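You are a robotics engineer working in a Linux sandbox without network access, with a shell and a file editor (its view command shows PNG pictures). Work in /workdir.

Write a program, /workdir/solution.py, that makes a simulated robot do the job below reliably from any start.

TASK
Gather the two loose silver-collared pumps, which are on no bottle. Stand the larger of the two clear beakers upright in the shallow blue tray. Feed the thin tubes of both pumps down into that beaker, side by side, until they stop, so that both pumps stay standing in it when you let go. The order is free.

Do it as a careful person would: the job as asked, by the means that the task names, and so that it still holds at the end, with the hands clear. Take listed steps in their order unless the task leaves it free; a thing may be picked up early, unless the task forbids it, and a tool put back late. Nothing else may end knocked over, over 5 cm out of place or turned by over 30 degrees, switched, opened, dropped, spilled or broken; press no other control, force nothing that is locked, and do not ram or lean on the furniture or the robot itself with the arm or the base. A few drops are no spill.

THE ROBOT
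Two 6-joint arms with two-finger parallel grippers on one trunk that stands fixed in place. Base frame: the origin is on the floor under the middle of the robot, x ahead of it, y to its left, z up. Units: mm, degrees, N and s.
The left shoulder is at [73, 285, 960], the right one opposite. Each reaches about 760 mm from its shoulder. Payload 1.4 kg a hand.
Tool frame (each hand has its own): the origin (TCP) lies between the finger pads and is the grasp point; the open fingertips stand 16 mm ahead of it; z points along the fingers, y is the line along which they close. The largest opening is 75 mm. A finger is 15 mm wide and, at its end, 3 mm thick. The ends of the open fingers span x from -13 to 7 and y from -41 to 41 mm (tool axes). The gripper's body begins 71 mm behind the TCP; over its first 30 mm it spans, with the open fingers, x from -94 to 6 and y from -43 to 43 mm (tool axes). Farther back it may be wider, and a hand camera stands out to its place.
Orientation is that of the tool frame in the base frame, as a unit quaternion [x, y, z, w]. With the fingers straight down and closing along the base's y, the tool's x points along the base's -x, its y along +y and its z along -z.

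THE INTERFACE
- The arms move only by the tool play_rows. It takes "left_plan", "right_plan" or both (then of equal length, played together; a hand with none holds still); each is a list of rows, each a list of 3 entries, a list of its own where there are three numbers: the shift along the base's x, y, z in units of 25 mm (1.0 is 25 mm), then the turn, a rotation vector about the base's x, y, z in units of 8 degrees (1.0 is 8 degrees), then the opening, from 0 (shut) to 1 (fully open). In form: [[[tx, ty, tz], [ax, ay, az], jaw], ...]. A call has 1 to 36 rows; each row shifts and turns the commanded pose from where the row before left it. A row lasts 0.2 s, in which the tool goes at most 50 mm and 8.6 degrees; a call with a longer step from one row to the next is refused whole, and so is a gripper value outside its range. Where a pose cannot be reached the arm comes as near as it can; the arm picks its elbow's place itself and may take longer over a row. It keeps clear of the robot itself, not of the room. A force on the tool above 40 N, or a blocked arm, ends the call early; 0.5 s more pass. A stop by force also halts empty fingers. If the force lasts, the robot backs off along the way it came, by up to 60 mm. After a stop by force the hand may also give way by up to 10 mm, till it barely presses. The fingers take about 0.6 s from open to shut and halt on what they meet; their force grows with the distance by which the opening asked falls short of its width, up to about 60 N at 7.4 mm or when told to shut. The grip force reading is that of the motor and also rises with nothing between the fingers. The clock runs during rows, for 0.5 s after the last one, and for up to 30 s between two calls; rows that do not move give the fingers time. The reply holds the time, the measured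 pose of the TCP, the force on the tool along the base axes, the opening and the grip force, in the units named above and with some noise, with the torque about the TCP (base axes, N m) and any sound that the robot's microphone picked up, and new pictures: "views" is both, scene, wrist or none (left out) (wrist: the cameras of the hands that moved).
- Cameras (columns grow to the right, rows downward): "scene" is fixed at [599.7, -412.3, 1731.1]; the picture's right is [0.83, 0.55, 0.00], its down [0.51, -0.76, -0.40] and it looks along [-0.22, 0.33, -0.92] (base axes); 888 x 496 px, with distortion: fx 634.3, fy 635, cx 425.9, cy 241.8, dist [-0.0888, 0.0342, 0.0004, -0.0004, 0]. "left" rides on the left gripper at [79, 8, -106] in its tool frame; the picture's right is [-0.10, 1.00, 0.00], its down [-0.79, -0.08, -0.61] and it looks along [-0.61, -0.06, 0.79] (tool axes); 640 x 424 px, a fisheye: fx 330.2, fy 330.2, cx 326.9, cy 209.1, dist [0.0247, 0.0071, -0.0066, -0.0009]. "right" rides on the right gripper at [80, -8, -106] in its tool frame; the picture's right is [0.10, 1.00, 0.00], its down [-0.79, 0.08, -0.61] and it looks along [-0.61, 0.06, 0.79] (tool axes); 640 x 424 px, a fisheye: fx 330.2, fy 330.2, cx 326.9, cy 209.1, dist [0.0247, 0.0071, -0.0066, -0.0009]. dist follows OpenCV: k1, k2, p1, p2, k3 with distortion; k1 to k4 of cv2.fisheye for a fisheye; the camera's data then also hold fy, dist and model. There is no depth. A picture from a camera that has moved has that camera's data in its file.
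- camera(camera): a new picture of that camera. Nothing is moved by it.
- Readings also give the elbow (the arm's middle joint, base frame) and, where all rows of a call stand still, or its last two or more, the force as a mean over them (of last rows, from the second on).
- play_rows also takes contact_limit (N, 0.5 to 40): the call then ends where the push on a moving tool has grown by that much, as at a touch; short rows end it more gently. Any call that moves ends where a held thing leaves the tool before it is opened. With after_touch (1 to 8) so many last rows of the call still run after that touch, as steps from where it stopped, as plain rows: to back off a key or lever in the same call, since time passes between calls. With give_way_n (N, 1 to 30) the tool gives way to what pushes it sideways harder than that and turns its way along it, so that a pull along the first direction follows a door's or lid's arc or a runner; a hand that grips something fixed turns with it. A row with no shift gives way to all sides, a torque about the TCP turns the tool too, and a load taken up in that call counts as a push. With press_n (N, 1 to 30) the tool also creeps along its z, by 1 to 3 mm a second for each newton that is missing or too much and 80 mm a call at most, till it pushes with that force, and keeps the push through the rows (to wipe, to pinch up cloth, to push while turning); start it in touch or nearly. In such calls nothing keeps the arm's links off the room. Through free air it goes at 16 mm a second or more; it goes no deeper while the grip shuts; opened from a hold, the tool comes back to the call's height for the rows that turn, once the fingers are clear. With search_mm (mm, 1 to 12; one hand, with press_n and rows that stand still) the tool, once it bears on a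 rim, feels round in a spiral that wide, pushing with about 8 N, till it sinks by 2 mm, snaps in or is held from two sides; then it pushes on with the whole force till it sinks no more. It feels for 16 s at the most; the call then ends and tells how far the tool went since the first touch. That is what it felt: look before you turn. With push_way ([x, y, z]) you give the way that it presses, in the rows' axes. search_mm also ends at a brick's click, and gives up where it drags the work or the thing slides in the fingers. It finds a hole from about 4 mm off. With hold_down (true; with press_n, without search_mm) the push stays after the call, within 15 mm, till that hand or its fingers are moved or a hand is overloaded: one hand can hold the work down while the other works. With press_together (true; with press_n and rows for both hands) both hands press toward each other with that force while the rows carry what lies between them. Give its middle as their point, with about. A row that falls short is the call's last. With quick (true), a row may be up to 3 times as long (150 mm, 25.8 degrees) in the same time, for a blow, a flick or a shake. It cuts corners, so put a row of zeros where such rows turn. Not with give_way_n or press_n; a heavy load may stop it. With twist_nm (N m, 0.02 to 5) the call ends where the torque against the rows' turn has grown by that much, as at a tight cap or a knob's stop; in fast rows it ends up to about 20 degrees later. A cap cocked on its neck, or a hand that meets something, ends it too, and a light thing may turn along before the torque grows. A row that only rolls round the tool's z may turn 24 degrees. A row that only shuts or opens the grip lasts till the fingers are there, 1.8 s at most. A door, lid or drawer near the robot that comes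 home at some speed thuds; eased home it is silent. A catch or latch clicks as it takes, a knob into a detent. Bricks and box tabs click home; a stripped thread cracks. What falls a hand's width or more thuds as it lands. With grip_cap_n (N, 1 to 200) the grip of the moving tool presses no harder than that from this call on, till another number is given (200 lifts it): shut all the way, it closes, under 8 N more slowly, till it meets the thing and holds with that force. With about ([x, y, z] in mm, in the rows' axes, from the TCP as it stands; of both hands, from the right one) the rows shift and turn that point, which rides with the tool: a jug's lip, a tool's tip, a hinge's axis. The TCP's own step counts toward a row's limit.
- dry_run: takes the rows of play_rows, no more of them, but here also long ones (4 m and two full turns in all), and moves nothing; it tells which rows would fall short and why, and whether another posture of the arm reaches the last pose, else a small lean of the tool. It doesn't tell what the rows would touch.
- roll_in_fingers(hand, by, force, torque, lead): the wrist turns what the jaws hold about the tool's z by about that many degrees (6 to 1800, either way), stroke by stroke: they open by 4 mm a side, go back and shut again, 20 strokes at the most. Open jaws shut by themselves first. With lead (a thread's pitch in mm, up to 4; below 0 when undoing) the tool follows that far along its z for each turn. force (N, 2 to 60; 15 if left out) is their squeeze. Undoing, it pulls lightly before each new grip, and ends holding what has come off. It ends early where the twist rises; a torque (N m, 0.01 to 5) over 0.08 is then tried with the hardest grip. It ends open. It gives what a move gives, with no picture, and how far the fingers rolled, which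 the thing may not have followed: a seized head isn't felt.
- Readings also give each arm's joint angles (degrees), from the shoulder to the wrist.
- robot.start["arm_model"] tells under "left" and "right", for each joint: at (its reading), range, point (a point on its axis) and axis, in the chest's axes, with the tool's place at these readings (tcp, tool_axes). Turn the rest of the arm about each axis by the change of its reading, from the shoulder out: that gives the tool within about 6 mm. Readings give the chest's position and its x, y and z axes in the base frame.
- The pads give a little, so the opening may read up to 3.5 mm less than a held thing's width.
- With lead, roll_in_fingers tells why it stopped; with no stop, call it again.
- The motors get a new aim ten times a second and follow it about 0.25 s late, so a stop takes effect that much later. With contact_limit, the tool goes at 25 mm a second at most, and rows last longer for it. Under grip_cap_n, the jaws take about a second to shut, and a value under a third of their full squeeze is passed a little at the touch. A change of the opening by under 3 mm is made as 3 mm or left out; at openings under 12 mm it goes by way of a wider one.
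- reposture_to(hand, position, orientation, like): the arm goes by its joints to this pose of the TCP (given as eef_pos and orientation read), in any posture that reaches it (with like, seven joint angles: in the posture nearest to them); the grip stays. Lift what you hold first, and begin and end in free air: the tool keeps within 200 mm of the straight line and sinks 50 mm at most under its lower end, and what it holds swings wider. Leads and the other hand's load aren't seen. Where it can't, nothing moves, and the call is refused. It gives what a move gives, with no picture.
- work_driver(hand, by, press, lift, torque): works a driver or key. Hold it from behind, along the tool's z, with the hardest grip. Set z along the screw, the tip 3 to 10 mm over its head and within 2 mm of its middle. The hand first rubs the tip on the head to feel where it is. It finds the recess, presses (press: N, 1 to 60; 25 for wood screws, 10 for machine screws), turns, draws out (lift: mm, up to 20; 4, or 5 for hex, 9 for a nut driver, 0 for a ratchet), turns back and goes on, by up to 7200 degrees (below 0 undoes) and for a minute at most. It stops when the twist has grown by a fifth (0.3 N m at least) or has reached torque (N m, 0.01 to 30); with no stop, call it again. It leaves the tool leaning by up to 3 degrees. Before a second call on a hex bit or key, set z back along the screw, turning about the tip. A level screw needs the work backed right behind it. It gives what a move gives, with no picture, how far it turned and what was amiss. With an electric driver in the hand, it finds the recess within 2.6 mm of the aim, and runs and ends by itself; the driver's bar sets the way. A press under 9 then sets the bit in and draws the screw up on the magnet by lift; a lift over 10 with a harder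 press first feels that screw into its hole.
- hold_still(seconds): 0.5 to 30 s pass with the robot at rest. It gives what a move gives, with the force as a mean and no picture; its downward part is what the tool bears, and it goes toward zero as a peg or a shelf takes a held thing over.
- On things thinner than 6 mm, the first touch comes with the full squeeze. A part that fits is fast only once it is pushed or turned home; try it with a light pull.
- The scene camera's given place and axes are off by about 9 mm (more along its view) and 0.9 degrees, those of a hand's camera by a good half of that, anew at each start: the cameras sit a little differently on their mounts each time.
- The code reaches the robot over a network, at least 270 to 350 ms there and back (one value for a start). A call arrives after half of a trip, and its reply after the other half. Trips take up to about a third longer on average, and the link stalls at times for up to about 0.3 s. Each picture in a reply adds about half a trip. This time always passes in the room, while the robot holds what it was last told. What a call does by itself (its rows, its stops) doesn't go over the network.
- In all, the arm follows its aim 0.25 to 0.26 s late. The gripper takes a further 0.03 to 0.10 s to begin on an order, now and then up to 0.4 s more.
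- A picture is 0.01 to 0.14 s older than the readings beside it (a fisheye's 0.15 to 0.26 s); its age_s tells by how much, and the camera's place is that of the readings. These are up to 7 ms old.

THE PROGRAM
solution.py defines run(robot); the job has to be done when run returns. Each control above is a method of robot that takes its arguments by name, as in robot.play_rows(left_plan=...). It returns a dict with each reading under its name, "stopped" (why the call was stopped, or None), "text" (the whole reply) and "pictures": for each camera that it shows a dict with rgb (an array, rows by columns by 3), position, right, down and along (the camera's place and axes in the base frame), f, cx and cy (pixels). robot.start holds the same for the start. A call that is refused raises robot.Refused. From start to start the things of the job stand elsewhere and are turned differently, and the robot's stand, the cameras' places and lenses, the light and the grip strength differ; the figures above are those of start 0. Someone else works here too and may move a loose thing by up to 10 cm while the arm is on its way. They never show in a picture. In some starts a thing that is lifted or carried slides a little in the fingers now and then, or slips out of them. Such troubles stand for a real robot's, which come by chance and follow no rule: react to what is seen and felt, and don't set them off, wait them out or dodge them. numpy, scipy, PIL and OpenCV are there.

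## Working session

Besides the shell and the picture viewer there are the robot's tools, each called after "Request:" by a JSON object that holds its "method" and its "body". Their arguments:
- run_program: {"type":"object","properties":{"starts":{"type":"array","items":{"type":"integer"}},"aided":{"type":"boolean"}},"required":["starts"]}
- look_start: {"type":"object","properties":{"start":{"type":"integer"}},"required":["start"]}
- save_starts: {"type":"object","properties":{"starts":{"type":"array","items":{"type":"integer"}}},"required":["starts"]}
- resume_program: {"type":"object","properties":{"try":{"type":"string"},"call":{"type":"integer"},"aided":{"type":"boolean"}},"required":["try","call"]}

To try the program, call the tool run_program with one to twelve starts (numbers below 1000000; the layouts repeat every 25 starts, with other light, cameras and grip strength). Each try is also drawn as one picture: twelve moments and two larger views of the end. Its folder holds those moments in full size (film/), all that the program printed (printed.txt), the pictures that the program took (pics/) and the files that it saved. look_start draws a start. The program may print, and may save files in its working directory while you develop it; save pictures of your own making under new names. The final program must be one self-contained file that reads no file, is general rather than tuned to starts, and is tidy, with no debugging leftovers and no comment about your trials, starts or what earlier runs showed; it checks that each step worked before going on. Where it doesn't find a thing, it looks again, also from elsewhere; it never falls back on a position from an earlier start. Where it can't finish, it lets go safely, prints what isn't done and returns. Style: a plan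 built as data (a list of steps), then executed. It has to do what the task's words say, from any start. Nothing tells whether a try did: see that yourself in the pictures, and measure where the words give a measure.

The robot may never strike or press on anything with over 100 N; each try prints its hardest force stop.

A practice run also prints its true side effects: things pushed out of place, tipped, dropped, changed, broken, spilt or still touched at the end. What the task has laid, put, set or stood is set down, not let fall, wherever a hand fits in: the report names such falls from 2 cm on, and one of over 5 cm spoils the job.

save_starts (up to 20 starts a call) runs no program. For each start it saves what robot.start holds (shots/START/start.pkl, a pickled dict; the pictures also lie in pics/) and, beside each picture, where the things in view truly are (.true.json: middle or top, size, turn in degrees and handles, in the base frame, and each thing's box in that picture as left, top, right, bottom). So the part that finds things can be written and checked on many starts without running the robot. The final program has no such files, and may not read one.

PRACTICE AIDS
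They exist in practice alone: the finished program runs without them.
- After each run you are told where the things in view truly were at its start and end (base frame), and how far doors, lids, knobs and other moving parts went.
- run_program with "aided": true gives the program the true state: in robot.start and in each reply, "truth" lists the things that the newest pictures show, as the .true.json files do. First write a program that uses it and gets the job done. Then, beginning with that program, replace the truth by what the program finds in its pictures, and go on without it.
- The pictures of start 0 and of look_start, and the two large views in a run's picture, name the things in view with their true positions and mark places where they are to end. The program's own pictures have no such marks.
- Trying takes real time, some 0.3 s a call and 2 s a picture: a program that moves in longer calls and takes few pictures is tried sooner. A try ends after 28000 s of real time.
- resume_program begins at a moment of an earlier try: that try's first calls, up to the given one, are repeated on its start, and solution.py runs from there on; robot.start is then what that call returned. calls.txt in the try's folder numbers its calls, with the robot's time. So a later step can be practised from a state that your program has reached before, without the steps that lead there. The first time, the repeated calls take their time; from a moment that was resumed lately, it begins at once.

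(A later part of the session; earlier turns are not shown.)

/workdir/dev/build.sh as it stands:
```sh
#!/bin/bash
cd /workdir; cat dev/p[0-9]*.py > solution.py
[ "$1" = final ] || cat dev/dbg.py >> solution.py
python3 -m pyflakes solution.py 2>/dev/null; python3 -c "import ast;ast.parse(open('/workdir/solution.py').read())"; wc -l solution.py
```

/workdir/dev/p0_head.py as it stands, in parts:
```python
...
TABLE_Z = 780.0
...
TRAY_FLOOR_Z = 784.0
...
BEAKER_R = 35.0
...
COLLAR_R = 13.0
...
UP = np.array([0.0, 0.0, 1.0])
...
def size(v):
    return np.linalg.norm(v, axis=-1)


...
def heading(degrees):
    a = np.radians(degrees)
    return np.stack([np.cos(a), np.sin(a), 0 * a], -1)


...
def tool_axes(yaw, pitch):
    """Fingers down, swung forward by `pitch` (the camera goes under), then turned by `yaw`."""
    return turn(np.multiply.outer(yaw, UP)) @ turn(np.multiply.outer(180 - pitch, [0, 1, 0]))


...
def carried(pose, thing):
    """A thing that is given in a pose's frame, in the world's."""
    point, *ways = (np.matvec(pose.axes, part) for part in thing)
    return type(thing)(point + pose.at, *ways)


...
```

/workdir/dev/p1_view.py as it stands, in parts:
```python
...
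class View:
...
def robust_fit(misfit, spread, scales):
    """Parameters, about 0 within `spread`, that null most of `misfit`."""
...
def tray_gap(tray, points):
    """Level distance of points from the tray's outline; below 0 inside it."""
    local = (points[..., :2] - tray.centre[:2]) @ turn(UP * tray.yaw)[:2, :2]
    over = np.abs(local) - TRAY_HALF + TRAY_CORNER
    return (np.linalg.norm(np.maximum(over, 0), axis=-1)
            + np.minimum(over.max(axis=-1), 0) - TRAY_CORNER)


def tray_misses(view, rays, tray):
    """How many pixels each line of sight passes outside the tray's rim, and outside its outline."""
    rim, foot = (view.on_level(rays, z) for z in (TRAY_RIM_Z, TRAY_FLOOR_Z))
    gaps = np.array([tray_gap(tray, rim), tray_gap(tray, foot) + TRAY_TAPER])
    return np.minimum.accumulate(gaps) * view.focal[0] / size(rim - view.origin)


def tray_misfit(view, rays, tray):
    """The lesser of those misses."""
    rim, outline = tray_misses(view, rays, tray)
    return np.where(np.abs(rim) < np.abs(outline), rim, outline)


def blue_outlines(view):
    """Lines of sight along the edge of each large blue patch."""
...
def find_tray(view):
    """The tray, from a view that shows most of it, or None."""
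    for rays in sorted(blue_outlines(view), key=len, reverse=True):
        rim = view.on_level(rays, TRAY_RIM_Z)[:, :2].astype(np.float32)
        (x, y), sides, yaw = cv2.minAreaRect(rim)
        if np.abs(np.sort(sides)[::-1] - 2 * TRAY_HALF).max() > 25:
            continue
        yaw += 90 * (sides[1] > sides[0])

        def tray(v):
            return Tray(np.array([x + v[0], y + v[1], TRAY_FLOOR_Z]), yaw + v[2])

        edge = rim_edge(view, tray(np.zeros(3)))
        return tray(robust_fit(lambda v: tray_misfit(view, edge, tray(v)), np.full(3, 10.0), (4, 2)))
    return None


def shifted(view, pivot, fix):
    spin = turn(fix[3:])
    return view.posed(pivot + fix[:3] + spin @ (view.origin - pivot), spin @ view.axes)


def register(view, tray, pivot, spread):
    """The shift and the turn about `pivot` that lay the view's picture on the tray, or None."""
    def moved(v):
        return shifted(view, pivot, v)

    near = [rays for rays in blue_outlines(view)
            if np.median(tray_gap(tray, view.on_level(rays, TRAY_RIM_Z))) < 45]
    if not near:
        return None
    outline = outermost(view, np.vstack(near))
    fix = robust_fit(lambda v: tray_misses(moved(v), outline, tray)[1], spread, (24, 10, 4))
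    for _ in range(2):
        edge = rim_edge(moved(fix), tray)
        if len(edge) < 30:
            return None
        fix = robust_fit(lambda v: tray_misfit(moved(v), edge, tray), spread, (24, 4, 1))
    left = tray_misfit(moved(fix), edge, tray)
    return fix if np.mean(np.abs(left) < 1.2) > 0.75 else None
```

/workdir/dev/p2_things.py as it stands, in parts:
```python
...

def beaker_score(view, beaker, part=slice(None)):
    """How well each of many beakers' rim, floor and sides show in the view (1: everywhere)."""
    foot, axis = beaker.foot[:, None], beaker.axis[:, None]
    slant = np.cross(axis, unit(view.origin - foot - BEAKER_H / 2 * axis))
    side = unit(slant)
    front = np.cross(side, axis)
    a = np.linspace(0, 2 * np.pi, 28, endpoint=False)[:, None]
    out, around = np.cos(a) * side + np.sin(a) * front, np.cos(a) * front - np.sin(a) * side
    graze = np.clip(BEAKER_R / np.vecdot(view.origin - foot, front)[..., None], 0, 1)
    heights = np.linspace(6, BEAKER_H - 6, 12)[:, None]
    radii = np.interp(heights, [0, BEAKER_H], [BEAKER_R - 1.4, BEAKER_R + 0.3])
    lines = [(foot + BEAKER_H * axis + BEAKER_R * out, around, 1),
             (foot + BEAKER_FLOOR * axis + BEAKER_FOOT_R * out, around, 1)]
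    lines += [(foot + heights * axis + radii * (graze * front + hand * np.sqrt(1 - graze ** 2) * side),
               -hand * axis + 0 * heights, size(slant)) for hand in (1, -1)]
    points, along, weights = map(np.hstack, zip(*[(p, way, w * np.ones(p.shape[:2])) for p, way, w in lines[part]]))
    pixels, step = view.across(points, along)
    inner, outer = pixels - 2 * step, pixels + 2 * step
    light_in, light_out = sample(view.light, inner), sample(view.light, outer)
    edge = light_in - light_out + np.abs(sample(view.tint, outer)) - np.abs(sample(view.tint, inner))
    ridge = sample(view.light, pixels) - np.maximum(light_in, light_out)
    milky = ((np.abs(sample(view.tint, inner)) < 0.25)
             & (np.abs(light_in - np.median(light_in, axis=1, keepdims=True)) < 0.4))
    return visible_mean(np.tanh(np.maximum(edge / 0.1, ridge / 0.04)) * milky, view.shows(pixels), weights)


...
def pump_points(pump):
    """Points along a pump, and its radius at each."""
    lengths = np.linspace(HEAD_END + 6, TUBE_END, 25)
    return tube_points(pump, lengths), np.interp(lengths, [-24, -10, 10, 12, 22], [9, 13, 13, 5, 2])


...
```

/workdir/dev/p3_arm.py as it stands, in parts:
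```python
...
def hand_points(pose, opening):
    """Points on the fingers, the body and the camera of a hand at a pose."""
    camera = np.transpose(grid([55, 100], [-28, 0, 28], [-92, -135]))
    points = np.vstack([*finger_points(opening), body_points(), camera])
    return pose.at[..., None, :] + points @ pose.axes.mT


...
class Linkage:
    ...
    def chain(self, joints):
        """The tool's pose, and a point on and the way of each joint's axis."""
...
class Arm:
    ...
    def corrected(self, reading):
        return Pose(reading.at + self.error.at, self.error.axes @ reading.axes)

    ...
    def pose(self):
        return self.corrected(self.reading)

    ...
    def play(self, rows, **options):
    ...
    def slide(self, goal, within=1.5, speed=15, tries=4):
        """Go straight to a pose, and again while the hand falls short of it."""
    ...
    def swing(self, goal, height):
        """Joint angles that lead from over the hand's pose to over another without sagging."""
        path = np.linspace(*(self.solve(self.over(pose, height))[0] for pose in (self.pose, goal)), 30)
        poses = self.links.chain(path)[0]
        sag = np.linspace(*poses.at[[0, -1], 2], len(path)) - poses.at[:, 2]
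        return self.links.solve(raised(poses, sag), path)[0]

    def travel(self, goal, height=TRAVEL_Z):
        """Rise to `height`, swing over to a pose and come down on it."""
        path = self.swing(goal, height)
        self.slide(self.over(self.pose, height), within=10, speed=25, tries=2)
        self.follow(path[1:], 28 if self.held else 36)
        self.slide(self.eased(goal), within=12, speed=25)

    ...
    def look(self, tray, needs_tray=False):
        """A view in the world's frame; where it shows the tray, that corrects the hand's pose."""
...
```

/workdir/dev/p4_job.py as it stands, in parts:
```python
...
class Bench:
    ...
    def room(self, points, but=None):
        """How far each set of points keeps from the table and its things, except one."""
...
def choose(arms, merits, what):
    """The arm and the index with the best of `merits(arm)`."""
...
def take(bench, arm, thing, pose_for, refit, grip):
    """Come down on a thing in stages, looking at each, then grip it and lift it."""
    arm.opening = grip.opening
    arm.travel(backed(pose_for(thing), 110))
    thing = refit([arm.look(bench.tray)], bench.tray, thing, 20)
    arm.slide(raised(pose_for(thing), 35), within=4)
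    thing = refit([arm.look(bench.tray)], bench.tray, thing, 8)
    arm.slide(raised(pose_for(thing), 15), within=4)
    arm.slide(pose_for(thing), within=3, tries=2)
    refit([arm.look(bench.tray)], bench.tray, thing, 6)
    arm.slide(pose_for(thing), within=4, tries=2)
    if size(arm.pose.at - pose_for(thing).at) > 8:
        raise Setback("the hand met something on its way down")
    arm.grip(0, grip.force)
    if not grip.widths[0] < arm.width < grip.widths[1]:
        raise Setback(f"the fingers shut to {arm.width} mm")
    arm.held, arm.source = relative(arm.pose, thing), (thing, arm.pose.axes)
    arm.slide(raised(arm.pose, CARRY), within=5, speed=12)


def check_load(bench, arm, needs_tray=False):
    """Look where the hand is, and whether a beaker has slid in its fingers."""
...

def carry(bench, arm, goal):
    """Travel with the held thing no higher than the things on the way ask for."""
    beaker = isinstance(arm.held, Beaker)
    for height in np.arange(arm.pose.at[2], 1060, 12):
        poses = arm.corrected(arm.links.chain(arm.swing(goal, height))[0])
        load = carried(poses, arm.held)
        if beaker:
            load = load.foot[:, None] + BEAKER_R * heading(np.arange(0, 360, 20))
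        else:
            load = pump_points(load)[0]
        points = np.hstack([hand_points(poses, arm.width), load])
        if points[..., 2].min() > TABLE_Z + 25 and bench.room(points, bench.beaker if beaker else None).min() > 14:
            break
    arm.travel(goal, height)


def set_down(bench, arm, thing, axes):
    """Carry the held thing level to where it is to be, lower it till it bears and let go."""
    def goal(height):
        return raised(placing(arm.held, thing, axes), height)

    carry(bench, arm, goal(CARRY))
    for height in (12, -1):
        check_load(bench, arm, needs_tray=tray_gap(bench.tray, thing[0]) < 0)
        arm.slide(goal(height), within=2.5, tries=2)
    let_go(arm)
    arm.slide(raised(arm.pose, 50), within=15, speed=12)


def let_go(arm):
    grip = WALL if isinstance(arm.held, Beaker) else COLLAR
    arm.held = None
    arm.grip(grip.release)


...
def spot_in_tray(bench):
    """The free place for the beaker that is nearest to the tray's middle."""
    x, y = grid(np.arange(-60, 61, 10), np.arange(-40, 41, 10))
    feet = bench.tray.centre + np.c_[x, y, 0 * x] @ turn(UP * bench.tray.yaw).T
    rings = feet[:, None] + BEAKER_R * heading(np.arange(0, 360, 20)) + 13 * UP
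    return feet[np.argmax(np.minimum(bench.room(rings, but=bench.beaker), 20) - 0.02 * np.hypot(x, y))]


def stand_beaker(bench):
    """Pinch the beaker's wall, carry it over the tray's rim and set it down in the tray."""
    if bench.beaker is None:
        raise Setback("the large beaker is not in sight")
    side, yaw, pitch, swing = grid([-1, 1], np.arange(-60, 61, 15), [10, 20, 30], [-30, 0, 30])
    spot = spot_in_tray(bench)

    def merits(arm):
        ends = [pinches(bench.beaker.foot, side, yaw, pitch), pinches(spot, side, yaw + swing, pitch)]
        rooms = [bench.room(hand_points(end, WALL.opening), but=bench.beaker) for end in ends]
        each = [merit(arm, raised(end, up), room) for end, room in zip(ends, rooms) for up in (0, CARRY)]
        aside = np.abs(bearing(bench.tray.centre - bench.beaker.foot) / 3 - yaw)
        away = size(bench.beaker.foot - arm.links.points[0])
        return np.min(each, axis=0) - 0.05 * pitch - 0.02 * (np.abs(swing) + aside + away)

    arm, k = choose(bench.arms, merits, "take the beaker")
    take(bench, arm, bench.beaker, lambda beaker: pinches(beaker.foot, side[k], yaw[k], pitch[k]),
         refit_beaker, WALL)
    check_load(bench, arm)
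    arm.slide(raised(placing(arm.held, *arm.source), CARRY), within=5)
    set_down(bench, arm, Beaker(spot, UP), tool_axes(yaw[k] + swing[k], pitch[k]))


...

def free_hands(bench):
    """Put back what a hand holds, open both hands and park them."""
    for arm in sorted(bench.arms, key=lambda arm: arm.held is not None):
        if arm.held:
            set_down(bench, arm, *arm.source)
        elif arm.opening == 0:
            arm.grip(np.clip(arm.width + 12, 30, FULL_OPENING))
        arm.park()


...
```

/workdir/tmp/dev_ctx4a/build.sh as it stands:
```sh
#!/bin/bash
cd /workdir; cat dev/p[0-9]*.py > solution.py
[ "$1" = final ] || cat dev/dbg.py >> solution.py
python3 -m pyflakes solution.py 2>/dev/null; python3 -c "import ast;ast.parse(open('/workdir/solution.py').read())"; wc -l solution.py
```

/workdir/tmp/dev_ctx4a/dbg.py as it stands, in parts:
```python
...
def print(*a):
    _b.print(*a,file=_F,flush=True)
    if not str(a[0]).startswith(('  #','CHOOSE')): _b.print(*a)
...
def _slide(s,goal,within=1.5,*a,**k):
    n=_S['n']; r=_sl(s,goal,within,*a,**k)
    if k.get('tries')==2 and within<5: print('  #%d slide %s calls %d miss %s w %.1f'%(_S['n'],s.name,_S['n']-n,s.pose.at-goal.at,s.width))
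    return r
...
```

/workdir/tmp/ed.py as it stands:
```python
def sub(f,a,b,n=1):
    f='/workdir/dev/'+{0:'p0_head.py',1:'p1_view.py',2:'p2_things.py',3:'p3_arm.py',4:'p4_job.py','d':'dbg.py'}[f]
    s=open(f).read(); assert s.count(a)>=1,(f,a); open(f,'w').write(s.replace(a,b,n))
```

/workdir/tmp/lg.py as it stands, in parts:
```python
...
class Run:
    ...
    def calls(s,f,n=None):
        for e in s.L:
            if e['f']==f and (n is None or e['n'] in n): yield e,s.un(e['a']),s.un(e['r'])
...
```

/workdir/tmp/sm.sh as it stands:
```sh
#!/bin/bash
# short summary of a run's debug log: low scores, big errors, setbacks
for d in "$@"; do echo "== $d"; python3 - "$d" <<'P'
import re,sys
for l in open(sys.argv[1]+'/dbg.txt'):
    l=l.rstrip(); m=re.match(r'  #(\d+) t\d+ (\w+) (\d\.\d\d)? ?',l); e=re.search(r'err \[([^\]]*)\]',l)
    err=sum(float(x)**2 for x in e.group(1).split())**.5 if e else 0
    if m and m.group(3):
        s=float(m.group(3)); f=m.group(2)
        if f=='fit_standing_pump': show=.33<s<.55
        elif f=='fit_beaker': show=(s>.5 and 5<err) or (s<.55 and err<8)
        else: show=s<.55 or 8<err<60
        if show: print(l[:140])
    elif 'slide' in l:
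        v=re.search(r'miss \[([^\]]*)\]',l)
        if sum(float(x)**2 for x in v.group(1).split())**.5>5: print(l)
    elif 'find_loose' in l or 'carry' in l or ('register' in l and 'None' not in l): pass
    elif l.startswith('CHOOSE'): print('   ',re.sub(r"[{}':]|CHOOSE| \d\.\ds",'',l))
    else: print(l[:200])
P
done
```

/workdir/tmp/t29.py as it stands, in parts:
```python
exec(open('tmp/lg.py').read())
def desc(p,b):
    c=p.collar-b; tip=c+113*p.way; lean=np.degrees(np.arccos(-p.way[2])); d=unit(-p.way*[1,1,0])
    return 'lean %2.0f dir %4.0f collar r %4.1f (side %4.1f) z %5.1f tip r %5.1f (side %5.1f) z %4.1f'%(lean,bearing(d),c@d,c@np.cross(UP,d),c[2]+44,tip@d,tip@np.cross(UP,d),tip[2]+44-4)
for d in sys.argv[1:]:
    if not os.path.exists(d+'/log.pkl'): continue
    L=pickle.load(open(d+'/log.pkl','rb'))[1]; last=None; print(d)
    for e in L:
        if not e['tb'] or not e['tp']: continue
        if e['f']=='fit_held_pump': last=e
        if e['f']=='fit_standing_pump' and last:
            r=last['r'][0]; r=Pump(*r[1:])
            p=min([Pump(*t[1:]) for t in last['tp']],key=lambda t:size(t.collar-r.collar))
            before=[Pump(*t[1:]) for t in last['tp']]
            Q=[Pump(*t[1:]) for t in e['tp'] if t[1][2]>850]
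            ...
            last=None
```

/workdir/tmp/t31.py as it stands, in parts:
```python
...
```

```bash
cd /workdir && python3 - <<'E'
exec(open('/workdir/tmp/ed.py').read())
sub(4,'''def set_down(bench, arm, thing, axes):''','''def set_down(bench, arm, thing, axes, needs_tray=False):''')
sub(4,'''        check_load(bench, arm, needs_tray=tray_gap(bench.tray, thing[0]) < 0)''','''        check_load(bench, arm, needs_tray)''')
sub(4,'''tool_axes(yaw[k] + swing[k], pitch[k]))''','''tool_axes(yaw[k] + swing[k], pitch[k]), needs_tray=True)''')
sub(4,'''def carry(bench, arm, goal):
    """Travel with the held thing no higher than the things on the way ask for."""
    beaker = isinstance(arm.held, Beaker)
    for height in np.arange(arm.pose.at[2], 1060, 12):
        poses = arm.corrected(arm.links.chain(arm.swing(goal, height))[0])
        load = carried(poses, arm.held)
        if beaker:
            load = load.foot[:, None] + BEAKER_R * heading(np.arange(0, 360, 20))
        else:
            load = pump_points(load)[0]
        points = np.hstack([hand_points(poses, arm.width), load])
        if points[..., 2].min() > TABLE_Z + 25 and bench.room(points, bench.beaker if beaker else None).min() > 14:
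            break
    arm.travel(goal, height)
''','''def loaded_points(arm, poses):
    """Points on a hand and on the underside of what it holds, at each of some poses."""
    load = carried(poses, arm.held)
    points = foot_ring(load.foot) if isinstance(load, Beaker) else pump_points(load)[0]
    return np.concatenate([hand_points(poses, arm.width), points], axis=-2)


def carry(bench, arm, goal):
    """Travel with the held thing no higher than the things on the way ask for."""
    itself = bench.beaker if isinstance(arm.held, Beaker) else None
    for height in np.arange(arm.pose.at[2], 1060, 12):
        points = loaded_points(arm, arm.corrected(arm.links.chain(arm.swing(goal, height))[0]))
        if points[..., 2].min() > TABLE_Z + 25 and bench.room(points, but=itself).min() > 14:
            break
    arm.travel(goal, height)
''')
sub(4,'''    rings = feet[:, None] + BEAKER_R * heading(np.arange(0, 360, 20)) + 13 * UP
    return feet[np.argmax(np.minimum(bench.room(rings, but=bench.beaker), 20) - 0.02 * np.hypot(x, y))]''','''    room = bench.room(foot_ring(feet + COLLAR_R * UP), but=bench.beaker)
    return feet[np.argmax(np.minimum(room, 20) - 0.02 * np.hypot(x, y))]''')
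sub(2,'''def beaker_score(''','''def foot_ring(foot):
    return foot[..., None, :] + BEAKER_R * heading(np.arange(0, 360, 20))


def beaker_score(''')
sub(4,'''        if arm.held:
            set_down(bench, arm, *arm.source)
''','''        if arm.held:
            put_back(bench, arm)
''')
sub(4,'''def free_hands(bench):''','''def put_back(bench, arm):
    """Set the held thing down where it came from or, failing that, right below the hand."""
    try:
        set_down(bench, arm, *arm.source)
    except Setback as setback:
        print("Setback:", setback)
    if arm.held:
        drop = loaded_points(arm, arm.pose)[:, 2].min() - TRAY_FLOOR_Z
        arm.play(np.tile([-drop / 30 * UP, np.zeros(3)], (30, 1, 1)), contact_limit=10)
        let_go(arm)


def free_hands(bench):''')
E
dev/build.sh
```

```text
1388 solution.py
```

Request:
{"method": "run_program", "body": {"starts": [12,13,14,15,16,17], "aided": true}}

```text
start 12: the program ran to its end; ended at 464 s after 151 calls; force stops 0; side effects: none; picture: runs/011_start12/film.png
truly, at the start (base frame, mm): large beaker middle [439.0, -222.0, 824.0], turned 176.0 degrees; pump tray top [433.0, -1.0, 784.0], turned -1.0 degrees; spare treatment pump middle [418.0, -150.0, 793.0], turned -90.0 degrees; beaker top [439.0, -222.0, 784.0], turned 176.0 degrees; spare treatment pump middle [353.0, 160.0, 793.0], turned 90.0 degrees; first spare pump head middle [345.0, -150.0, 793.0], slid to -0.0 (shut 0.0, open 5.0); pump tray middle [433.0, -1.0, 791.0], turned -1.0 degrees; second spare pump head middle [425.0, 160.0, 793.0], slid to -0.0 (shut 0.0, open 5.0); round bottle middle [617.0, 111.0, 799.0], turned 2.0 degrees; round bottle middle [658.0, -34.0, 799.0], turned 103.0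 degrees; round bottle middle [655.0, 111.0, 799.0], turned 2.0 degrees; drip tray middle [675.0, -395.0, 791.0], turned -90.0 degrees
truly, at the end (base frame, mm): large beaker middle [436.0, -1.0, 828.0], turned 171.0 degrees; pump tray top [433.0, -1.0, 784.0], turned -1.0 degrees; spare treatment pump middle [439.0, 5.0, 846.0], turned 154.0 degrees; beaker top [436.0, -1.0, 788.0], turned 171.0 degrees; spare treatment pump middle [436.0, -6.0, 846.0], turned -65.0 degrees; overcap middle [603.0, 435.0, 914.0], turned -78.0 degrees; clear square bottle pump head middle [603.0, 435.0, 916.0], slid to -0.0 (shut 0.0, open 5.0); short treatment pump middle [603.0, 435.0, 848.0], turned -78.0 degrees; first spare pump head middle [458.0, 47.0, 902.0], slid to -0.0 (shut 0.0, open 5.0); square bottle middle [603.0, 435.0, 838.0], turned -78.0 degrees; second spare pump head middle [454.0, -35.0, 910.0], slid to -0.0 (shut 0.0, open 5.0)
truly, parts that move: first spare pump head slides from 0 (shut) to 5 (open) mm: -0 at the start, -0 to -0 on the way, -0 at the end; second spare pump head slides from 0 (shut) to 5 (open) mm: -0 at the start, -0 to -0 on the way, -0 at the end; clear square bottle pump head slides from 0 (shut) to 5 (open) mm: -0 at the start, -0 to -0 on the way, -0 at the end; clear lotion sample bottle pump head slides from 0 (shut) to 5 (open) mm: -0 at the start, -0 to -0 on the way, -0 at the end; clear round bottle pump head slides from 0 (shut) to 5 (open) mm: -0 at the start, -0 to -0 on the way, -0 at the end
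The job is done.
calls 151 pics 46 clock 464.2

start 13: the program ran to its end; ended at 464 s after 154 calls; force stops 0; side effects: none; picture: runs/011_start13/film.png
truly, at the start (base frame, mm): large beaker middle [518.0, -197.0, 824.0], turned -5.0 degrees; pump tray top [480.0, 60.0, 784.0], turned 0.0 degrees; spare treatment pump middle [468.0, -100.0, 793.0], turned -90.0 degrees; beaker top [518.0, -197.0, 784.0], turned -5.0 degrees; spare treatment pump middle [403.0, 210.0, 793.0], turned 90.0 degrees; pump tray middle [480.0, 60.0, 791.0], turned 0.0 degrees; first spare pump head middle [395.0, -100.0, 793.0], slid to -0.0 (shut 0.0, open 5.0); second spare pump head middle [475.0, 210.0, 793.0], slid to -0.0 (shut 0.0, open 5.0)
truly, at the end (base frame, mm): large beaker middle [481.0, 62.0, 828.0], turned -5.0 degrees; pump tray top [480.0, 60.0, 784.0], turned 0.0 degrees; spare treatment pump middle [481.0, 69.0, 846.0], turned 165.0 degrees; beaker top [481.0, 62.0, 788.0], turned -5.0 degrees; spare treatment pump middle [488.0, 62.0, 846.0], turned -55.0 degrees; first spare pump head middle [486.0, 113.0, 903.0], slid to -0.0 (shut 0.0, open 5.0); overcap middle [653.0, 485.0, 914.0], turned -78.0 degrees; clear square bottle pump head middle [653.0, 485.0, 916.0], slid to -0.0 (shut 0.0, open 5.0); short treatment pump middle [653.0, 485.0, 848.0], turned -78.0 degrees
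truly, parts that move: first spare pump head slides from 0 (shut) to 5 (open) mm: -0 at the start, -0 to -0 on the way, -0 at the end; second spare pump head slides from 0 (shut) to 5 (open) mm: -0 at the start, -0 to -0 on the way, -0 at the end; clear lotion sample bottle pump head slides from 0 (shut) to 5 (open) mm: -0 at the start, -0 to -0 on the way, -0 at the end; clear round bottle pump head slides from 0 (shut) to 5 (open) mm: -0 at the start, -0 to -0 on the way, -0 at the end; clear square bottle pump head slides from 0 (shut) to 5 (open) mm: -0 at the start, -0 to -0 on the way, -0 at the end
The job is done.
calls 154 pics 46 clock 463.9

start 14: the program ran to its end; ended at 467 s after 149 calls; force stops 0; side effects: none; picture: runs/011_start14/film.png
truly, at the start (base frame, mm): large beaker middle [476.0, -234.0, 824.0], turned -63.0 degrees; pump tray top [407.0, 7.0, 784.0], turned -90.0 degrees; spare treatment pump middle [418.0, -150.0, 793.0], turned -90.0 degrees; beaker top [476.0, -234.0, 784.0], turned -63.0 degrees; spare treatment pump middle [353.0, 160.0, 793.0], turned 90.0 degrees; pump tray middle [407.0, 7.0, 791.0], turned -90.0 degrees; second spare pump head middle [425.0, 160.0, 793.0], slid to -0.0 (shut 0.0, open 5.0); first spare pump head middle [345.0, -150.0, 793.0], slid to -0.0 (shut 0.0, open 5.0); round bottle middle [617.0, 111.0, 799.0], turned 2.0 degrees; round bottle middle [658.0, -34.0, 799.0], turned 103.0 degrees; round bottle middle [655.0, 111.0, 799.0], turned 2.0 degrees; stirring paddle middle [585.0, -660.0, 784.0], turned -87.0 degrees
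truly, at the end (base frame, mm): large beaker middle [411.0, 12.0, 828.0], turned -60.0 degrees; pump tray top [407.0, 7.0, 784.0], turned -90.0 degrees; spare treatment pump middle [409.0, 19.0, 845.0], turned 119.0 degrees; beaker top [411.0, 12.0, 788.0], turned -60.0 degrees; spare treatment pump middle [415.0, 11.0, 846.0], turned -56.0 degrees; first spare pump head middle [409.0, 63.0, 903.0], slid to -0.0 (shut 0.0, open 5.0); overcap middle [603.0, 435.0, 914.0], turned -78.0 degrees; clear square bottle pump head middle [603.0, 435.0, 916.0], slid to -0.0 (shut 0.0, open 5.0); short treatment pump middle [603.0, 435.0, 848.0], turned -78.0 degrees; square bottle middle [603.0, 435.0, 838.0], turned -78.0 degrees; second spare pump head middle [420.0, -25.0, 909.0], slid to -0.0 (shut 0.0, open 5.0)
truly, parts that move: second spare pump head slides from 0 (shut) to 5 (open) mm: -0 at the start, -0 to -0 on the way, -0 at the end; first spare pump head slides from 0 (shut) to 5 (open) mm: -0 at the start, -0 to -0 on the way, -0 at the end; clear square bottle pump head slides from 0 (shut) to 5 (open) mm: -0 at the start, -0 to -0 on the way, -0 at the end; clear lotion sample bottle pump head slides from 0 (shut) to 5 (open) mm: -0 at the start, -0 to -0 on the way, -0 at the end; clear round bottle pump head slides from 0 (shut) to 5 (open) mm: -0 at the start, -0 to -0 on the way, -0 at the end
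The job is done.
calls 149 pics 46 clock 466.7

start 15: the program ran to its end; ended at 462 s after 152 calls; force stops 0; side effects: none; picture: runs/011_start15/film.png
truly, at the start (base frame, mm): large beaker middle [473.0, -195.0, 824.0], turned 72.0 degrees; pump tray top [419.0, 48.0, 784.0], turned 10.0 degrees; spare treatment pump middle [418.0, -100.0, 793.0], turned -90.0 degrees; beaker top [473.0, -195.0, 784.0], turned 72.0 degrees; spare treatment pump middle [353.0, 210.0, 793.0], turned 90.0 degrees; pump tray middle [419.0, 48.0, 791.0], turned 10.0 degrees; second spare pump head middle [425.0, 210.0, 793.0], slid to -0.0 (shut 0.0, open 5.0); first spare pump head middle [345.0, -100.0, 793.0], slid to -0.0 (shut 0.0, open 5.0); round bottle middle [617.0, 161.0, 799.0], turned 2.0 degrees; round bottle middle [655.0, 161.0, 799.0], turned 2.0 degrees; round bottle middle [658.0, 16.0, 799.0], turned 103.0 degrees; stirring paddle middle [585.0, -610.0, 784.0], turned -87.0 degrees; round bottle middle [693.0, 162.0, 799.0], turned 1.0 degrees; treatment pump middle [668.0, 19.0, 799.0], turned 103.0 degrees
truly, at the end (base frame, mm): large beaker middle [422.0, 46.0, 828.0], turned 76.0 degrees; pump tray top [419.0, 48.0, 784.0], turned 10.0 degrees; spare treatment pump middle [425.0, 52.0, 846.0], turned 138.0 degrees; beaker top [422.0, 46.0, 788.0], turned 76.0 degrees; spare treatment pump middle [424.0, 38.0, 846.0], turned -36.0 degrees; first spare pump head middle [439.0, 95.0, 903.0], slid to -0.0 (shut 0.0, open 5.0); overcap middle [603.0, 485.0, 914.0], turned -78.0 degrees; clear square bottle pump head middle [603.0, 485.0, 916.0], slid to -0.0 (shut 0.0, open 5.0); short treatment pump middle [603.0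, 485.0, 848.0], turned -78.0 degrees; square bottle middle [603.0, 485.0, 838.0], turned -78.0 degrees
truly, parts that move: second spare pump head slides from 0 (shut) to 5 (open) mm: -0 at the start, -0 to -0 on the way, -0 at the end; first spare pump head slides from 0 (shut) to 5 (open) mm: -0 at the start, -0 to -0 on the way, -0 at the end; clear square bottle pump head slides from 0 (shut) to 5 (open) mm: -0 at the start, -0 to -0 on the way, -0 at the end; clear lotion sample bottle pump head slides from 0 (shut) to 5 (open) mm: -0 at the start, -0 to -0 on the way, -0 at the end; clear round bottle pump head slides from 0 (shut) to 5 (open) mm: -0 at the start, -0 to -0 on the way, -0 at the end
The job is done.
calls 152 pics 46 clock 461.8

start 16: the program ran to its end; ended at 496 s after 155 calls; force stops 0; side effects: none; picture: runs/011_start16/film.png
truly, at the start (base frame, mm): large beaker middle [485.0, -281.0, 824.0], turned 130.0 degrees; pump tray top [480.0, -40.0, 784.0], turned 0.0 degrees; spare treatment pump middle [468.0, -200.0, 793.0], turned -90.0 degrees; beaker top [485.0, -281.0, 784.0], turned 130.0 degrees; spare treatment pump middle [403.0, 110.0, 793.0], turned 90.0 degrees; second spare pump head middle [475.0, 110.0, 793.0], slid to -0.0 (shut 0.0, open 5.0); pump tray middle [480.0, -40.0, 791.0], turned 0.0 degrees; first spare pump head middle [395.0, -200.0, 793.0], slid to -0.0 (shut 0.0, open 5.0); round bottle middle [667.0, 61.0, 799.0], turned 2.0 degrees
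truly, at the end (base frame, mm): large beaker middle [489.0, -40.0, 828.0], turned 130.0 degrees; pump tray top [480.0, -40.0, 784.0], turned 0.0 degrees; spare treatment pump middle [490.0, -32.0, 845.0], turned 111.0 degrees; beaker top [489.0, -40.0, 788.0], turned 130.0 degrees; spare treatment pump middle [488.0, -41.0, 846.0], turned -56.0 degrees; second spare pump head middle [490.0, -78.0, 909.0], slid to -0.0 (shut 0.0, open 5.0); overcap middle [653.0, 385.0, 914.0], turned -78.0 degrees; clear square bottle pump head middle [653.0, 385.0, 916.0], slid to -0.0 (shut 0.0, open 5.0); short treatment pump middle [653.0, 385.0, 848.0], turned -78.0 degrees
truly, parts that move: second spare pump head slides from 0 (shut) to 5 (open) mm: -0 at the start, -0 to -0 on the way, -0 at the end; first spare pump head slides from 0 (shut) to 5 (open) mm: -0 at the start, -0 to -0 on the way, -0 at the end; clear square bottle pump head slides from 0 (shut) to 5 (open) mm: -0 at the start, -0 to -0 on the way, -0 at the end; clear lotion sample bottle pump head slides from 0 (shut) to 5 (open) mm: -0 at the start, -0 to -0 on the way, -0 at the end; clear round bottle pump head slides from 0 (shut) to 5 (open) mm: -0 at the start, -0 to -0 on the way, -0 at the end
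The job is done.
calls 155 pics 46 clock 495.4

start 17: the program ran to its end; ended at 491 s after 162 calls; force stops 0; side effects: none; picture: runs/011_start17/film.png
truly, at the start (base frame, mm): large beaker middle [459.0, -261.0, 824.0], turned 36.0 degrees; pump tray top [430.0, 10.0, 784.0], turned 0.0 degrees; spare treatment pump middle [418.0, -150.0, 793.0], turned -90.0 degrees; beaker top [459.0, -261.0, 784.0], turned 36.0 degrees; spare treatment pump middle [353.0, 160.0, 793.0], turned 90.0 degrees; pump tray middle [430.0, 10.0, 791.0], turned 0.0 degrees; second spare pump head middle [425.0, 160.0, 793.0], slid to -0.0 (shut 0.0, open 5.0); first spare pump head middle [345.0, -150.0, 793.0], slid to -0.0 (shut 0.0, open 5.0); round bottle middle [617.0, 111.0, 799.0], turned 2.0 degrees; round bottle middle [658.0, -34.0, 799.0], turned 103.0 degrees; round bottle middle [655.0, 111.0, 799.0], turned 2.0 degrees; stirring paddle middle [585.0, -660.0, 784.0], turned -87.0 degrees
truly, at the end (base frame, mm): large beaker middle [428.0, 12.0, 828.0], turned 35.0 degrees; pump tray top [430.0, 10.0, 784.0], turned 0.0 degrees; spare treatment pump middle [433.0, 18.0, 846.0], turned 142.0 degrees; beaker top [428.0, 12.0, 788.0], turned 35.0 degrees; spare treatment pump middle [430.0, 10.0, 846.0], turned -63.0 degrees; overcap middle [603.0, 435.0, 914.0], turned -78.0 degrees; clear square bottle pump head middle [603.0, 435.0, 916.0], slid to -0.0 (shut 0.0, open 5.0); short treatment pump middle [603.0, 435.0, 848.0], turned -78.0 degrees; square bottle middle [603.0, 435.0, 838.0], turned -78.0 degrees; second spare pump head middle [439.0, -25.0, 909.0], slid to -0.0 (shut 0.0, open 5.0)
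truly, parts that move: second spare pump head slides from 0 (shut) to 5 (open) mm: -0 at the start, -0 to -0 on the way, -0 at the end; first spare pump head slides from 0 (shut) to 5 (open) mm: -0 at the start, -0 to -0 on the way, -0 at the end; clear square bottle pump head slides from 0 (shut) to 5 (open) mm: -0 at the start, -0 to -0 on the way, -0 at the end; clear lotion sample bottle pump head slides from 0 (shut) to 5 (open) mm: -0 at the start, -0 to -0 on the way, -0 at the end; clear round bottle pump head slides from 0 (shut) to 5 (open) mm: -0 at the start, -0 to -0 on the way, -0 at the end
Setback: the beaker is not where it was
The job is done.
calls 162 pics 49 clock 490.8
```

```bash
cd /workdir; tmp/sm.sh runs/011_* | grep -v "take a pump\|calls \|job is done\|turn the pump" | cut -c1-150; python3 tmp/t29.py runs/011_* | grep -v runs | cut -c1-100
```

```text
== runs/011_start12
     take the beaker right side 1, yaw 30, pitch 10, swing 0 
  #17 t38 fit_beaker 0.54 foot [ 438.  -222.1  780. ] err [1.  1.3 0. ] tilt 0/0 (0.1s)
     feed the tube in left yaw -75, lean 24 
  #53 t154 fit_held_pump 0.94 collar [ 444.8  -42.2 1034.9] brg 95 el -68 bow 7 err [-3.1 -5.3  6.1] way [ 3.3 -4.7 -2.2] (0.7s)
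  #95 t278 register None (0.0s)
     feed the tube in right yaw 90, lean 14 
== runs/011_start13
     take the beaker right side 1, yaw 30, pitch 20, swing 0 
     feed the tube in left yaw -75, lean 24 
  #91 t275 register None (0.0s)
  #94 t280 register None (0.1s)
  #113 t340 register None (0.0s)
  #116 t345 register None (0.0s)
     feed the tube in right yaw 90, lean 24 
== runs/011_start14
     take the beaker right side 1, yaw 30, pitch 10, swing 0 
  #7 t21 fit_beaker 0.79 foot [ 478.2 -221.5  780. ] err [-1.2 -7.3  0. ] tilt 0/0 (0.1s)
  #9 t26 fit_beaker 0.73 foot [ 478.1 -224.7  780. ] err [ -1.4 -10.6   0. ] tilt 0/0 (0.2s)
  #12 t31 fit_beaker 0.67 foot [ 478.1 -226.4  780. ] err [ -1.4 -12.3   0. ] tilt 0/0 (0.1s)
  #15 t40 fit_held_beaker 0.79 foot [ 476.8 -226.3  820.8] err [ -0.9 -12.   -0.2] tilt 2/0 (0.7s)
     feed the tube in left yaw -75, lean 24 
  #112 t344 register None (0.0s)
     feed the tube in right yaw 75, lean 24 
== runs/011_start15
     take the beaker right side -1, yaw 30, pitch 20, swing 0 
     feed the tube in left yaw -75, lean 24 
  #89 t268 register None (0.0s)
  #92 t273 register None (0.0s)
     feed the tube in right yaw 90, lean 14 
  #132 t395 fit_held_pump 0.50 collar [412.8  66.7 938.7] brg -99 el -76 bow 5 err [-5.4  4.4  8.4] way [-0.6  0.3 -0.1] (0.8s)
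== runs/011_start16
     take the beaker right side -1, yaw 30, pitch 20, swing 0 
     feed the tube in left yaw -75, lean 24 
  #92 t290 register None (0.1s)
  #95 t297 register None (0.0s)
  #113 t360 register None (0.0s)
  #116 t365 register None (0.0s)
  #116 t365 fit_loose_pump 0.75 collar [ 437.8 -221.5  793. ] brg -106 el 0 bow 8 err [-1.6 -9.3 -1. ] way [-2.4  0.7  0. ] (0.1s)
     feed the tube in right yaw 90, lean 19 
== runs/011_start17
     take the beaker right side 1, yaw 30, pitch 10, swing 0 
Setback: the beaker is not where it was
     take the beaker right side 1, yaw 30, pitch 10, swing 0 
     feed the tube in left yaw -75, lean 24 
  #117 t355 fit_loose_pump 0.80 collar [ 404.9 -197.9  793. ] brg -90 el 0 bow 4 err [-1.3 -9.3  0. ] way [1. 0. 0.] (0.1s)
     feed the tube in right yaw 90, lean 14 
  #69 release lean 24 dir  -81 collar r 22.9 (side  6.1) z 107.7 tip r -23.0 (side   6.1) z  0.4
       after lean 29 dir  -73 collar r 27.5 (side  3.6) z 103.6 tip r -26.6 (side   3.6) z  0.5
  #139 release lean 16 dir   84 collar r  7.7 (side -16.5) z 113.5 tip r -24.1 (side -16.5) z  1.1
       after lean 28 dir  -60 collar r 26.3 (side -1.6) z 103.6 tip r -27.4 (side  -1.6) z  0.1
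       after lean 39 dir   66 collar r 36.9 (side -0.9) z  98.1 tip r -33.6 (side  -0.9) z  5.7
  #66 release lean 25 dir  -81 collar r 22.8 (side  5.5) z 107.8 tip r -24.2 (side   5.5) z  1.0
       after lean 31 dir  -80 collar r 25.4 (side  4.3) z 103.0 tip r -32.1 (side   4.3) z  1.8
  #142 release lean 26 dir   88 collar r 25.9 (side -3.2) z 112.1 tip r -23.8 (side  -3.2) z  6.6
       after lean 39 dir   83 collar r 35.3 (side  0.8) z  99.1 tip r -35.3 (side   0.8) z  6.8
       after lean 30 dir  -79 collar r 24.4 (side  6.7) z 102.9 tip r -31.9 (side   6.7) z  0.9
  #65 release lean 25 dir  -79 collar r 21.8 (side  5.6) z 107.8 tip r -25.2 (side   5.6) z  1.0
       after lean 30 dir  -81 collar r 25.1 (side  3.8) z 102.9 tip r -31.6 (side   3.8) z  1.2
  #137 release lean 25 dir   76 collar r 26.1 (side  8.9) z 107.9 tip r -22.1 (side   8.9) z  1.7
       after lean 37 dir   92 collar r 35.7 (side  1.1) z  98.6 tip r -32.1 (side   1.1) z  4.2
       after lean 30 dir  -81 collar r 25.1 (side  3.8) z 102.9 tip r -31.6 (side   3.8) z  1.2
  #65 release lean 24 dir  -79 collar r 21.9 (side  3.7) z 108.7 tip r -24.3 (side   3.7) z  1.6
       after lean 29 dir  -80 collar r 27.1 (side  4.8) z 103.8 tip r -28.2 (side   4.8) z  1.2
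  #140 release lean 14 dir   92 collar r  6.9 (side -18.5) z 116.3 tip r -21.3 (side -18.5) z  2.9
       after lean 38 dir   72 collar r 36.1 (side -1.2) z  98.9 tip r -33.6 (side  -1.2) z  6.0
       after lean 37 dir  -70 collar r 36.6 (side -1.3) z  99.6 tip r -31.1 (side  -1.3) z  5.1
  #65 release lean 24 dir  -82 collar r 22.1 (side  2.3) z 107.8 tip r -24.7 (side   2.3) z  1.0
       after lean 30 dir  -81 collar r 24.9 (side  2.1) z 103.0 tip r -32.5 (side   2.1) z  1.7
  #143 release lean 21 dir   85 collar r 17.3 (side -5.8) z 109.2 tip r -23.6 (side  -5.8) z -0.1
       after lean 37 dir   79 collar r 35.5 (side  0.3) z  98.6 tip r -32.3 (side   0.3) z  4.2
       after lean 30 dir  -88 collar r 25.2 (side -0.5) z 103.0 tip r -31.6 (side  -0.5) z  1.3
  #72 release lean 23 dir  -82 collar r 20.2 (side  0.2) z 109.6 tip r -24.2 (side   0.2) z  1.6
       after lean 30 dir  -77 collar r 25.5 (side  2.4) z 102.9 tip r -30.8 (side   2.4) z  0.9
  #150 release lean 16 dir   81 collar r  9.8 (side -14.2) z 113.5 tip r -21.2 (side -14.2) z  0.8
       after lean 38 dir   66 collar r 35.7 (side -1.5) z  98.9 tip r -33.9 (side  -1.5) z  5.9
       after lean 30 dir  -75 collar r 26.0 (side  1.7) z 102.8 tip r -29.9 (side   1.7) z  0.6
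```

```bash
cd /workdir && grep -A8 "#11[01] t3" runs/011_start17/dbg.txt | cut -c1-150| head -12; python3 tmp/t31.py 011_start14:12 011_start17:117; python3 -c "
import cv2;m=cv2.imread('tmp/m.png');cv2.imwrite('tmp/m.png',cv2.resize(m,None,fx=.7,fy=.7,interpolation=cv2.INTER_AREA))"
```

```text
coarse [-1.1  9.2  3.4 -0.8  0.1 -0.2]
[ 1.9 -6.8 -1.8  0.4  0.1  0.4] 117 0.9572649572649573
[ 1.1 -0.   0.5 -0.2  0.2  0.1] 76 0.9736842105263158
coarse [-4.3  6.1  7.5  1.4  1.1 -0.3]
[-3.8 -4.2  9.1  1.9  1.2 -0. ] 92 0.9565217391304348
[-4.1 -5.4  9.6  1.9  1.2  0. ] 89 0.9775280898876404
```

View /workdir/tmp/m.png

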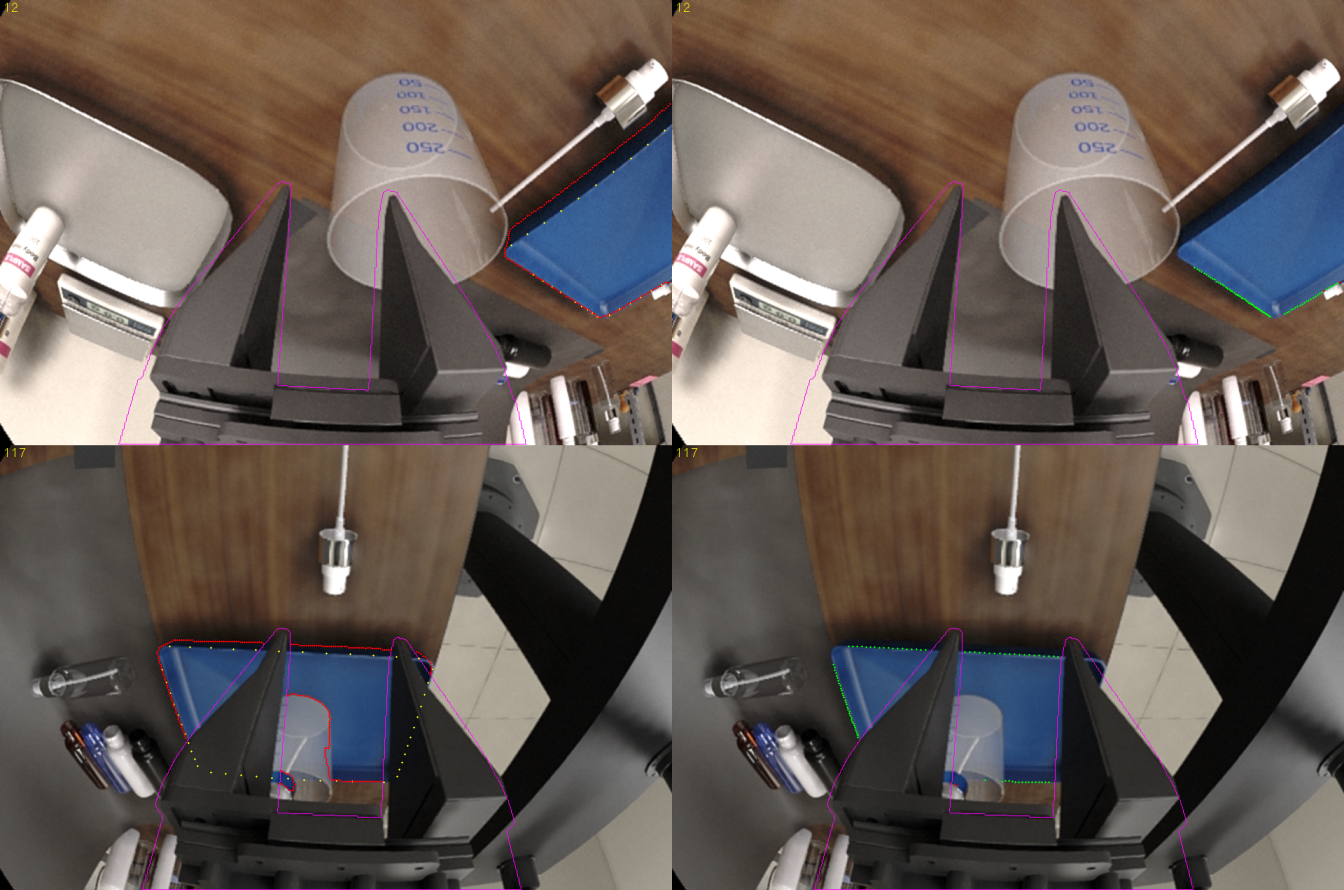

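```bash
cd /workdir && python3 - <<'E'
exec(open('/workdir/tmp/ed.py').read())
sub(1,'''def tray_misfit(view, rays, tray):
    """The lesser of those misses."""
    rim, outline = tray_misses(view, rays, tray)
    return np.where(np.abs(rim) < np.abs(outline), rim, outline)


''','')
sub(1,"tray_misfit(view, edge, tray(v))","tray_misses(view, edge, tray(v))[0]")
sub(1,'''        fix = robust_fit(lambda v: tray_misfit(moved(v), edge, tray), spread, (24, 4, 1))
    left = tray_misfit(moved(fix), edge, tray)
    return fix if np.mean(np.abs(left) < 1.2) > 0.75 else None''','''        nearer = np.abs(tray_misses(moved(fix), edge, tray)).argmin(axis=0)
        fix = robust_fit(lambda v: np.choose(nearer, tray_misses(moved(v), edge, tray)), spread, (24, 4, 1))
    left = np.abs(tray_misses(moved(fix), edge, tray)).min(axis=0)
    return fix if np.mean(left < 1.2) > 0.75 else None''')
E
cat > tmp/t36.py <<'E'
# re-register each single-view refit from the pose before registration; error of the thing vs truth
exec(open('tmp/lg.py').read())
import multiprocessing as mp
def one(d):
    R=Run(d); out=[]; regs={e['n']:(a,r) for e,a,r in R.calls('register')}
    for f in ('fit_beaker','fit_loose_pump'):
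        for e,a,r in R.calls(f):
            if len(a[0])!=1 or not a[0][0].fisheye or e['n'] not in regs or r[1]<.45: continue
            (v,T,pv,sp),r0=regs[e['n']]; r2=register(v,T,pv,sp)
            v2=v if r2 is None else shifted(v,pv,r2)
            x=globals()[f]([v2],*a[1:])[0]
            if f=='fit_beaker':
                if not e['tb']: continue
                t=e['tb'][0][0]-44*UP
            else:
                if not e['tp']: continue
                t=min([t[1] for t in e['tp']],key=lambda t:size(t-x[0]))
            out.append((d[5:],e['n'],f,size((r[0][0]-t)[:2]),size((x[0]-t)[:2]),r0 is None,r2 is None))
    return out
with mp.Pool(2) as p: O=sum(p.map(one,sorted(sum([glob.glob('runs/%s_*'%a) for a in sys.argv[1:]],[]))),[])
O=[o for o in O if min(o[3:5])<30]
a=np.array([o[3:] for o in O]); print(len(a),'pct old',np.percentile(a[:,0],[50,90,99]),'new',np.percentile(a[:,1],[50,90,99]),'None',a[:,2:].sum(0))
for o in sorted(O,key=lambda o:-o[4])[:8]: print(*o[:3],round(o[3],1),round(o[4],1),o[5:])
E
OMP_NUM_THREADS=1 python3 tmp/t36.py 009 010 011
```

```text
137 pct old [ 1.6  4.6 12.1] new [ 1.5  3.2 12.1] None [7. 7.]
010_start12 39 fit_beaker 14.1 14.4 (False, False)
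011_start14 12 fit_beaker 12.3 12.3 (False, False)
010_start12 35 fit_beaker 11.6 11.6 (False, False)
011_start16 116 fit_loose_pump 9.5 9.5 (True, True)
011_start12 114 fit_loose_pump 7.8 7.8 (False, False)
011_start16 113 fit_loose_pump 7.6 7.6 (True, True)
010_start12 32 fit_beaker 7.5 7.5 (False, False)
010_start12 185 fit_loose_pump 4.7 4.9 (False, False)
```

```bash
cd /workdir && python3 - <<'E'
exec(open('/workdir/tmp/ed.py').read())
sub(4,'''    arm.slide(pose_for(thing), within=3, tries=2)
    refit([arm.look(bench.tray)], bench.tray, thing, 6)
    arm.slide(pose_for(thing), within=4, tries=2)
''','''    arm.slide(pose_for(thing), within=3, tries=3)
    refit([arm.look(None)], bench.tray, thing, 6)
''')
sub('d',"if k.get('tries')==2 and within<5","if k.get('tries') in(2,3) and within<5")
E
dev/build.sh
```

```text
1382 solution.py
```

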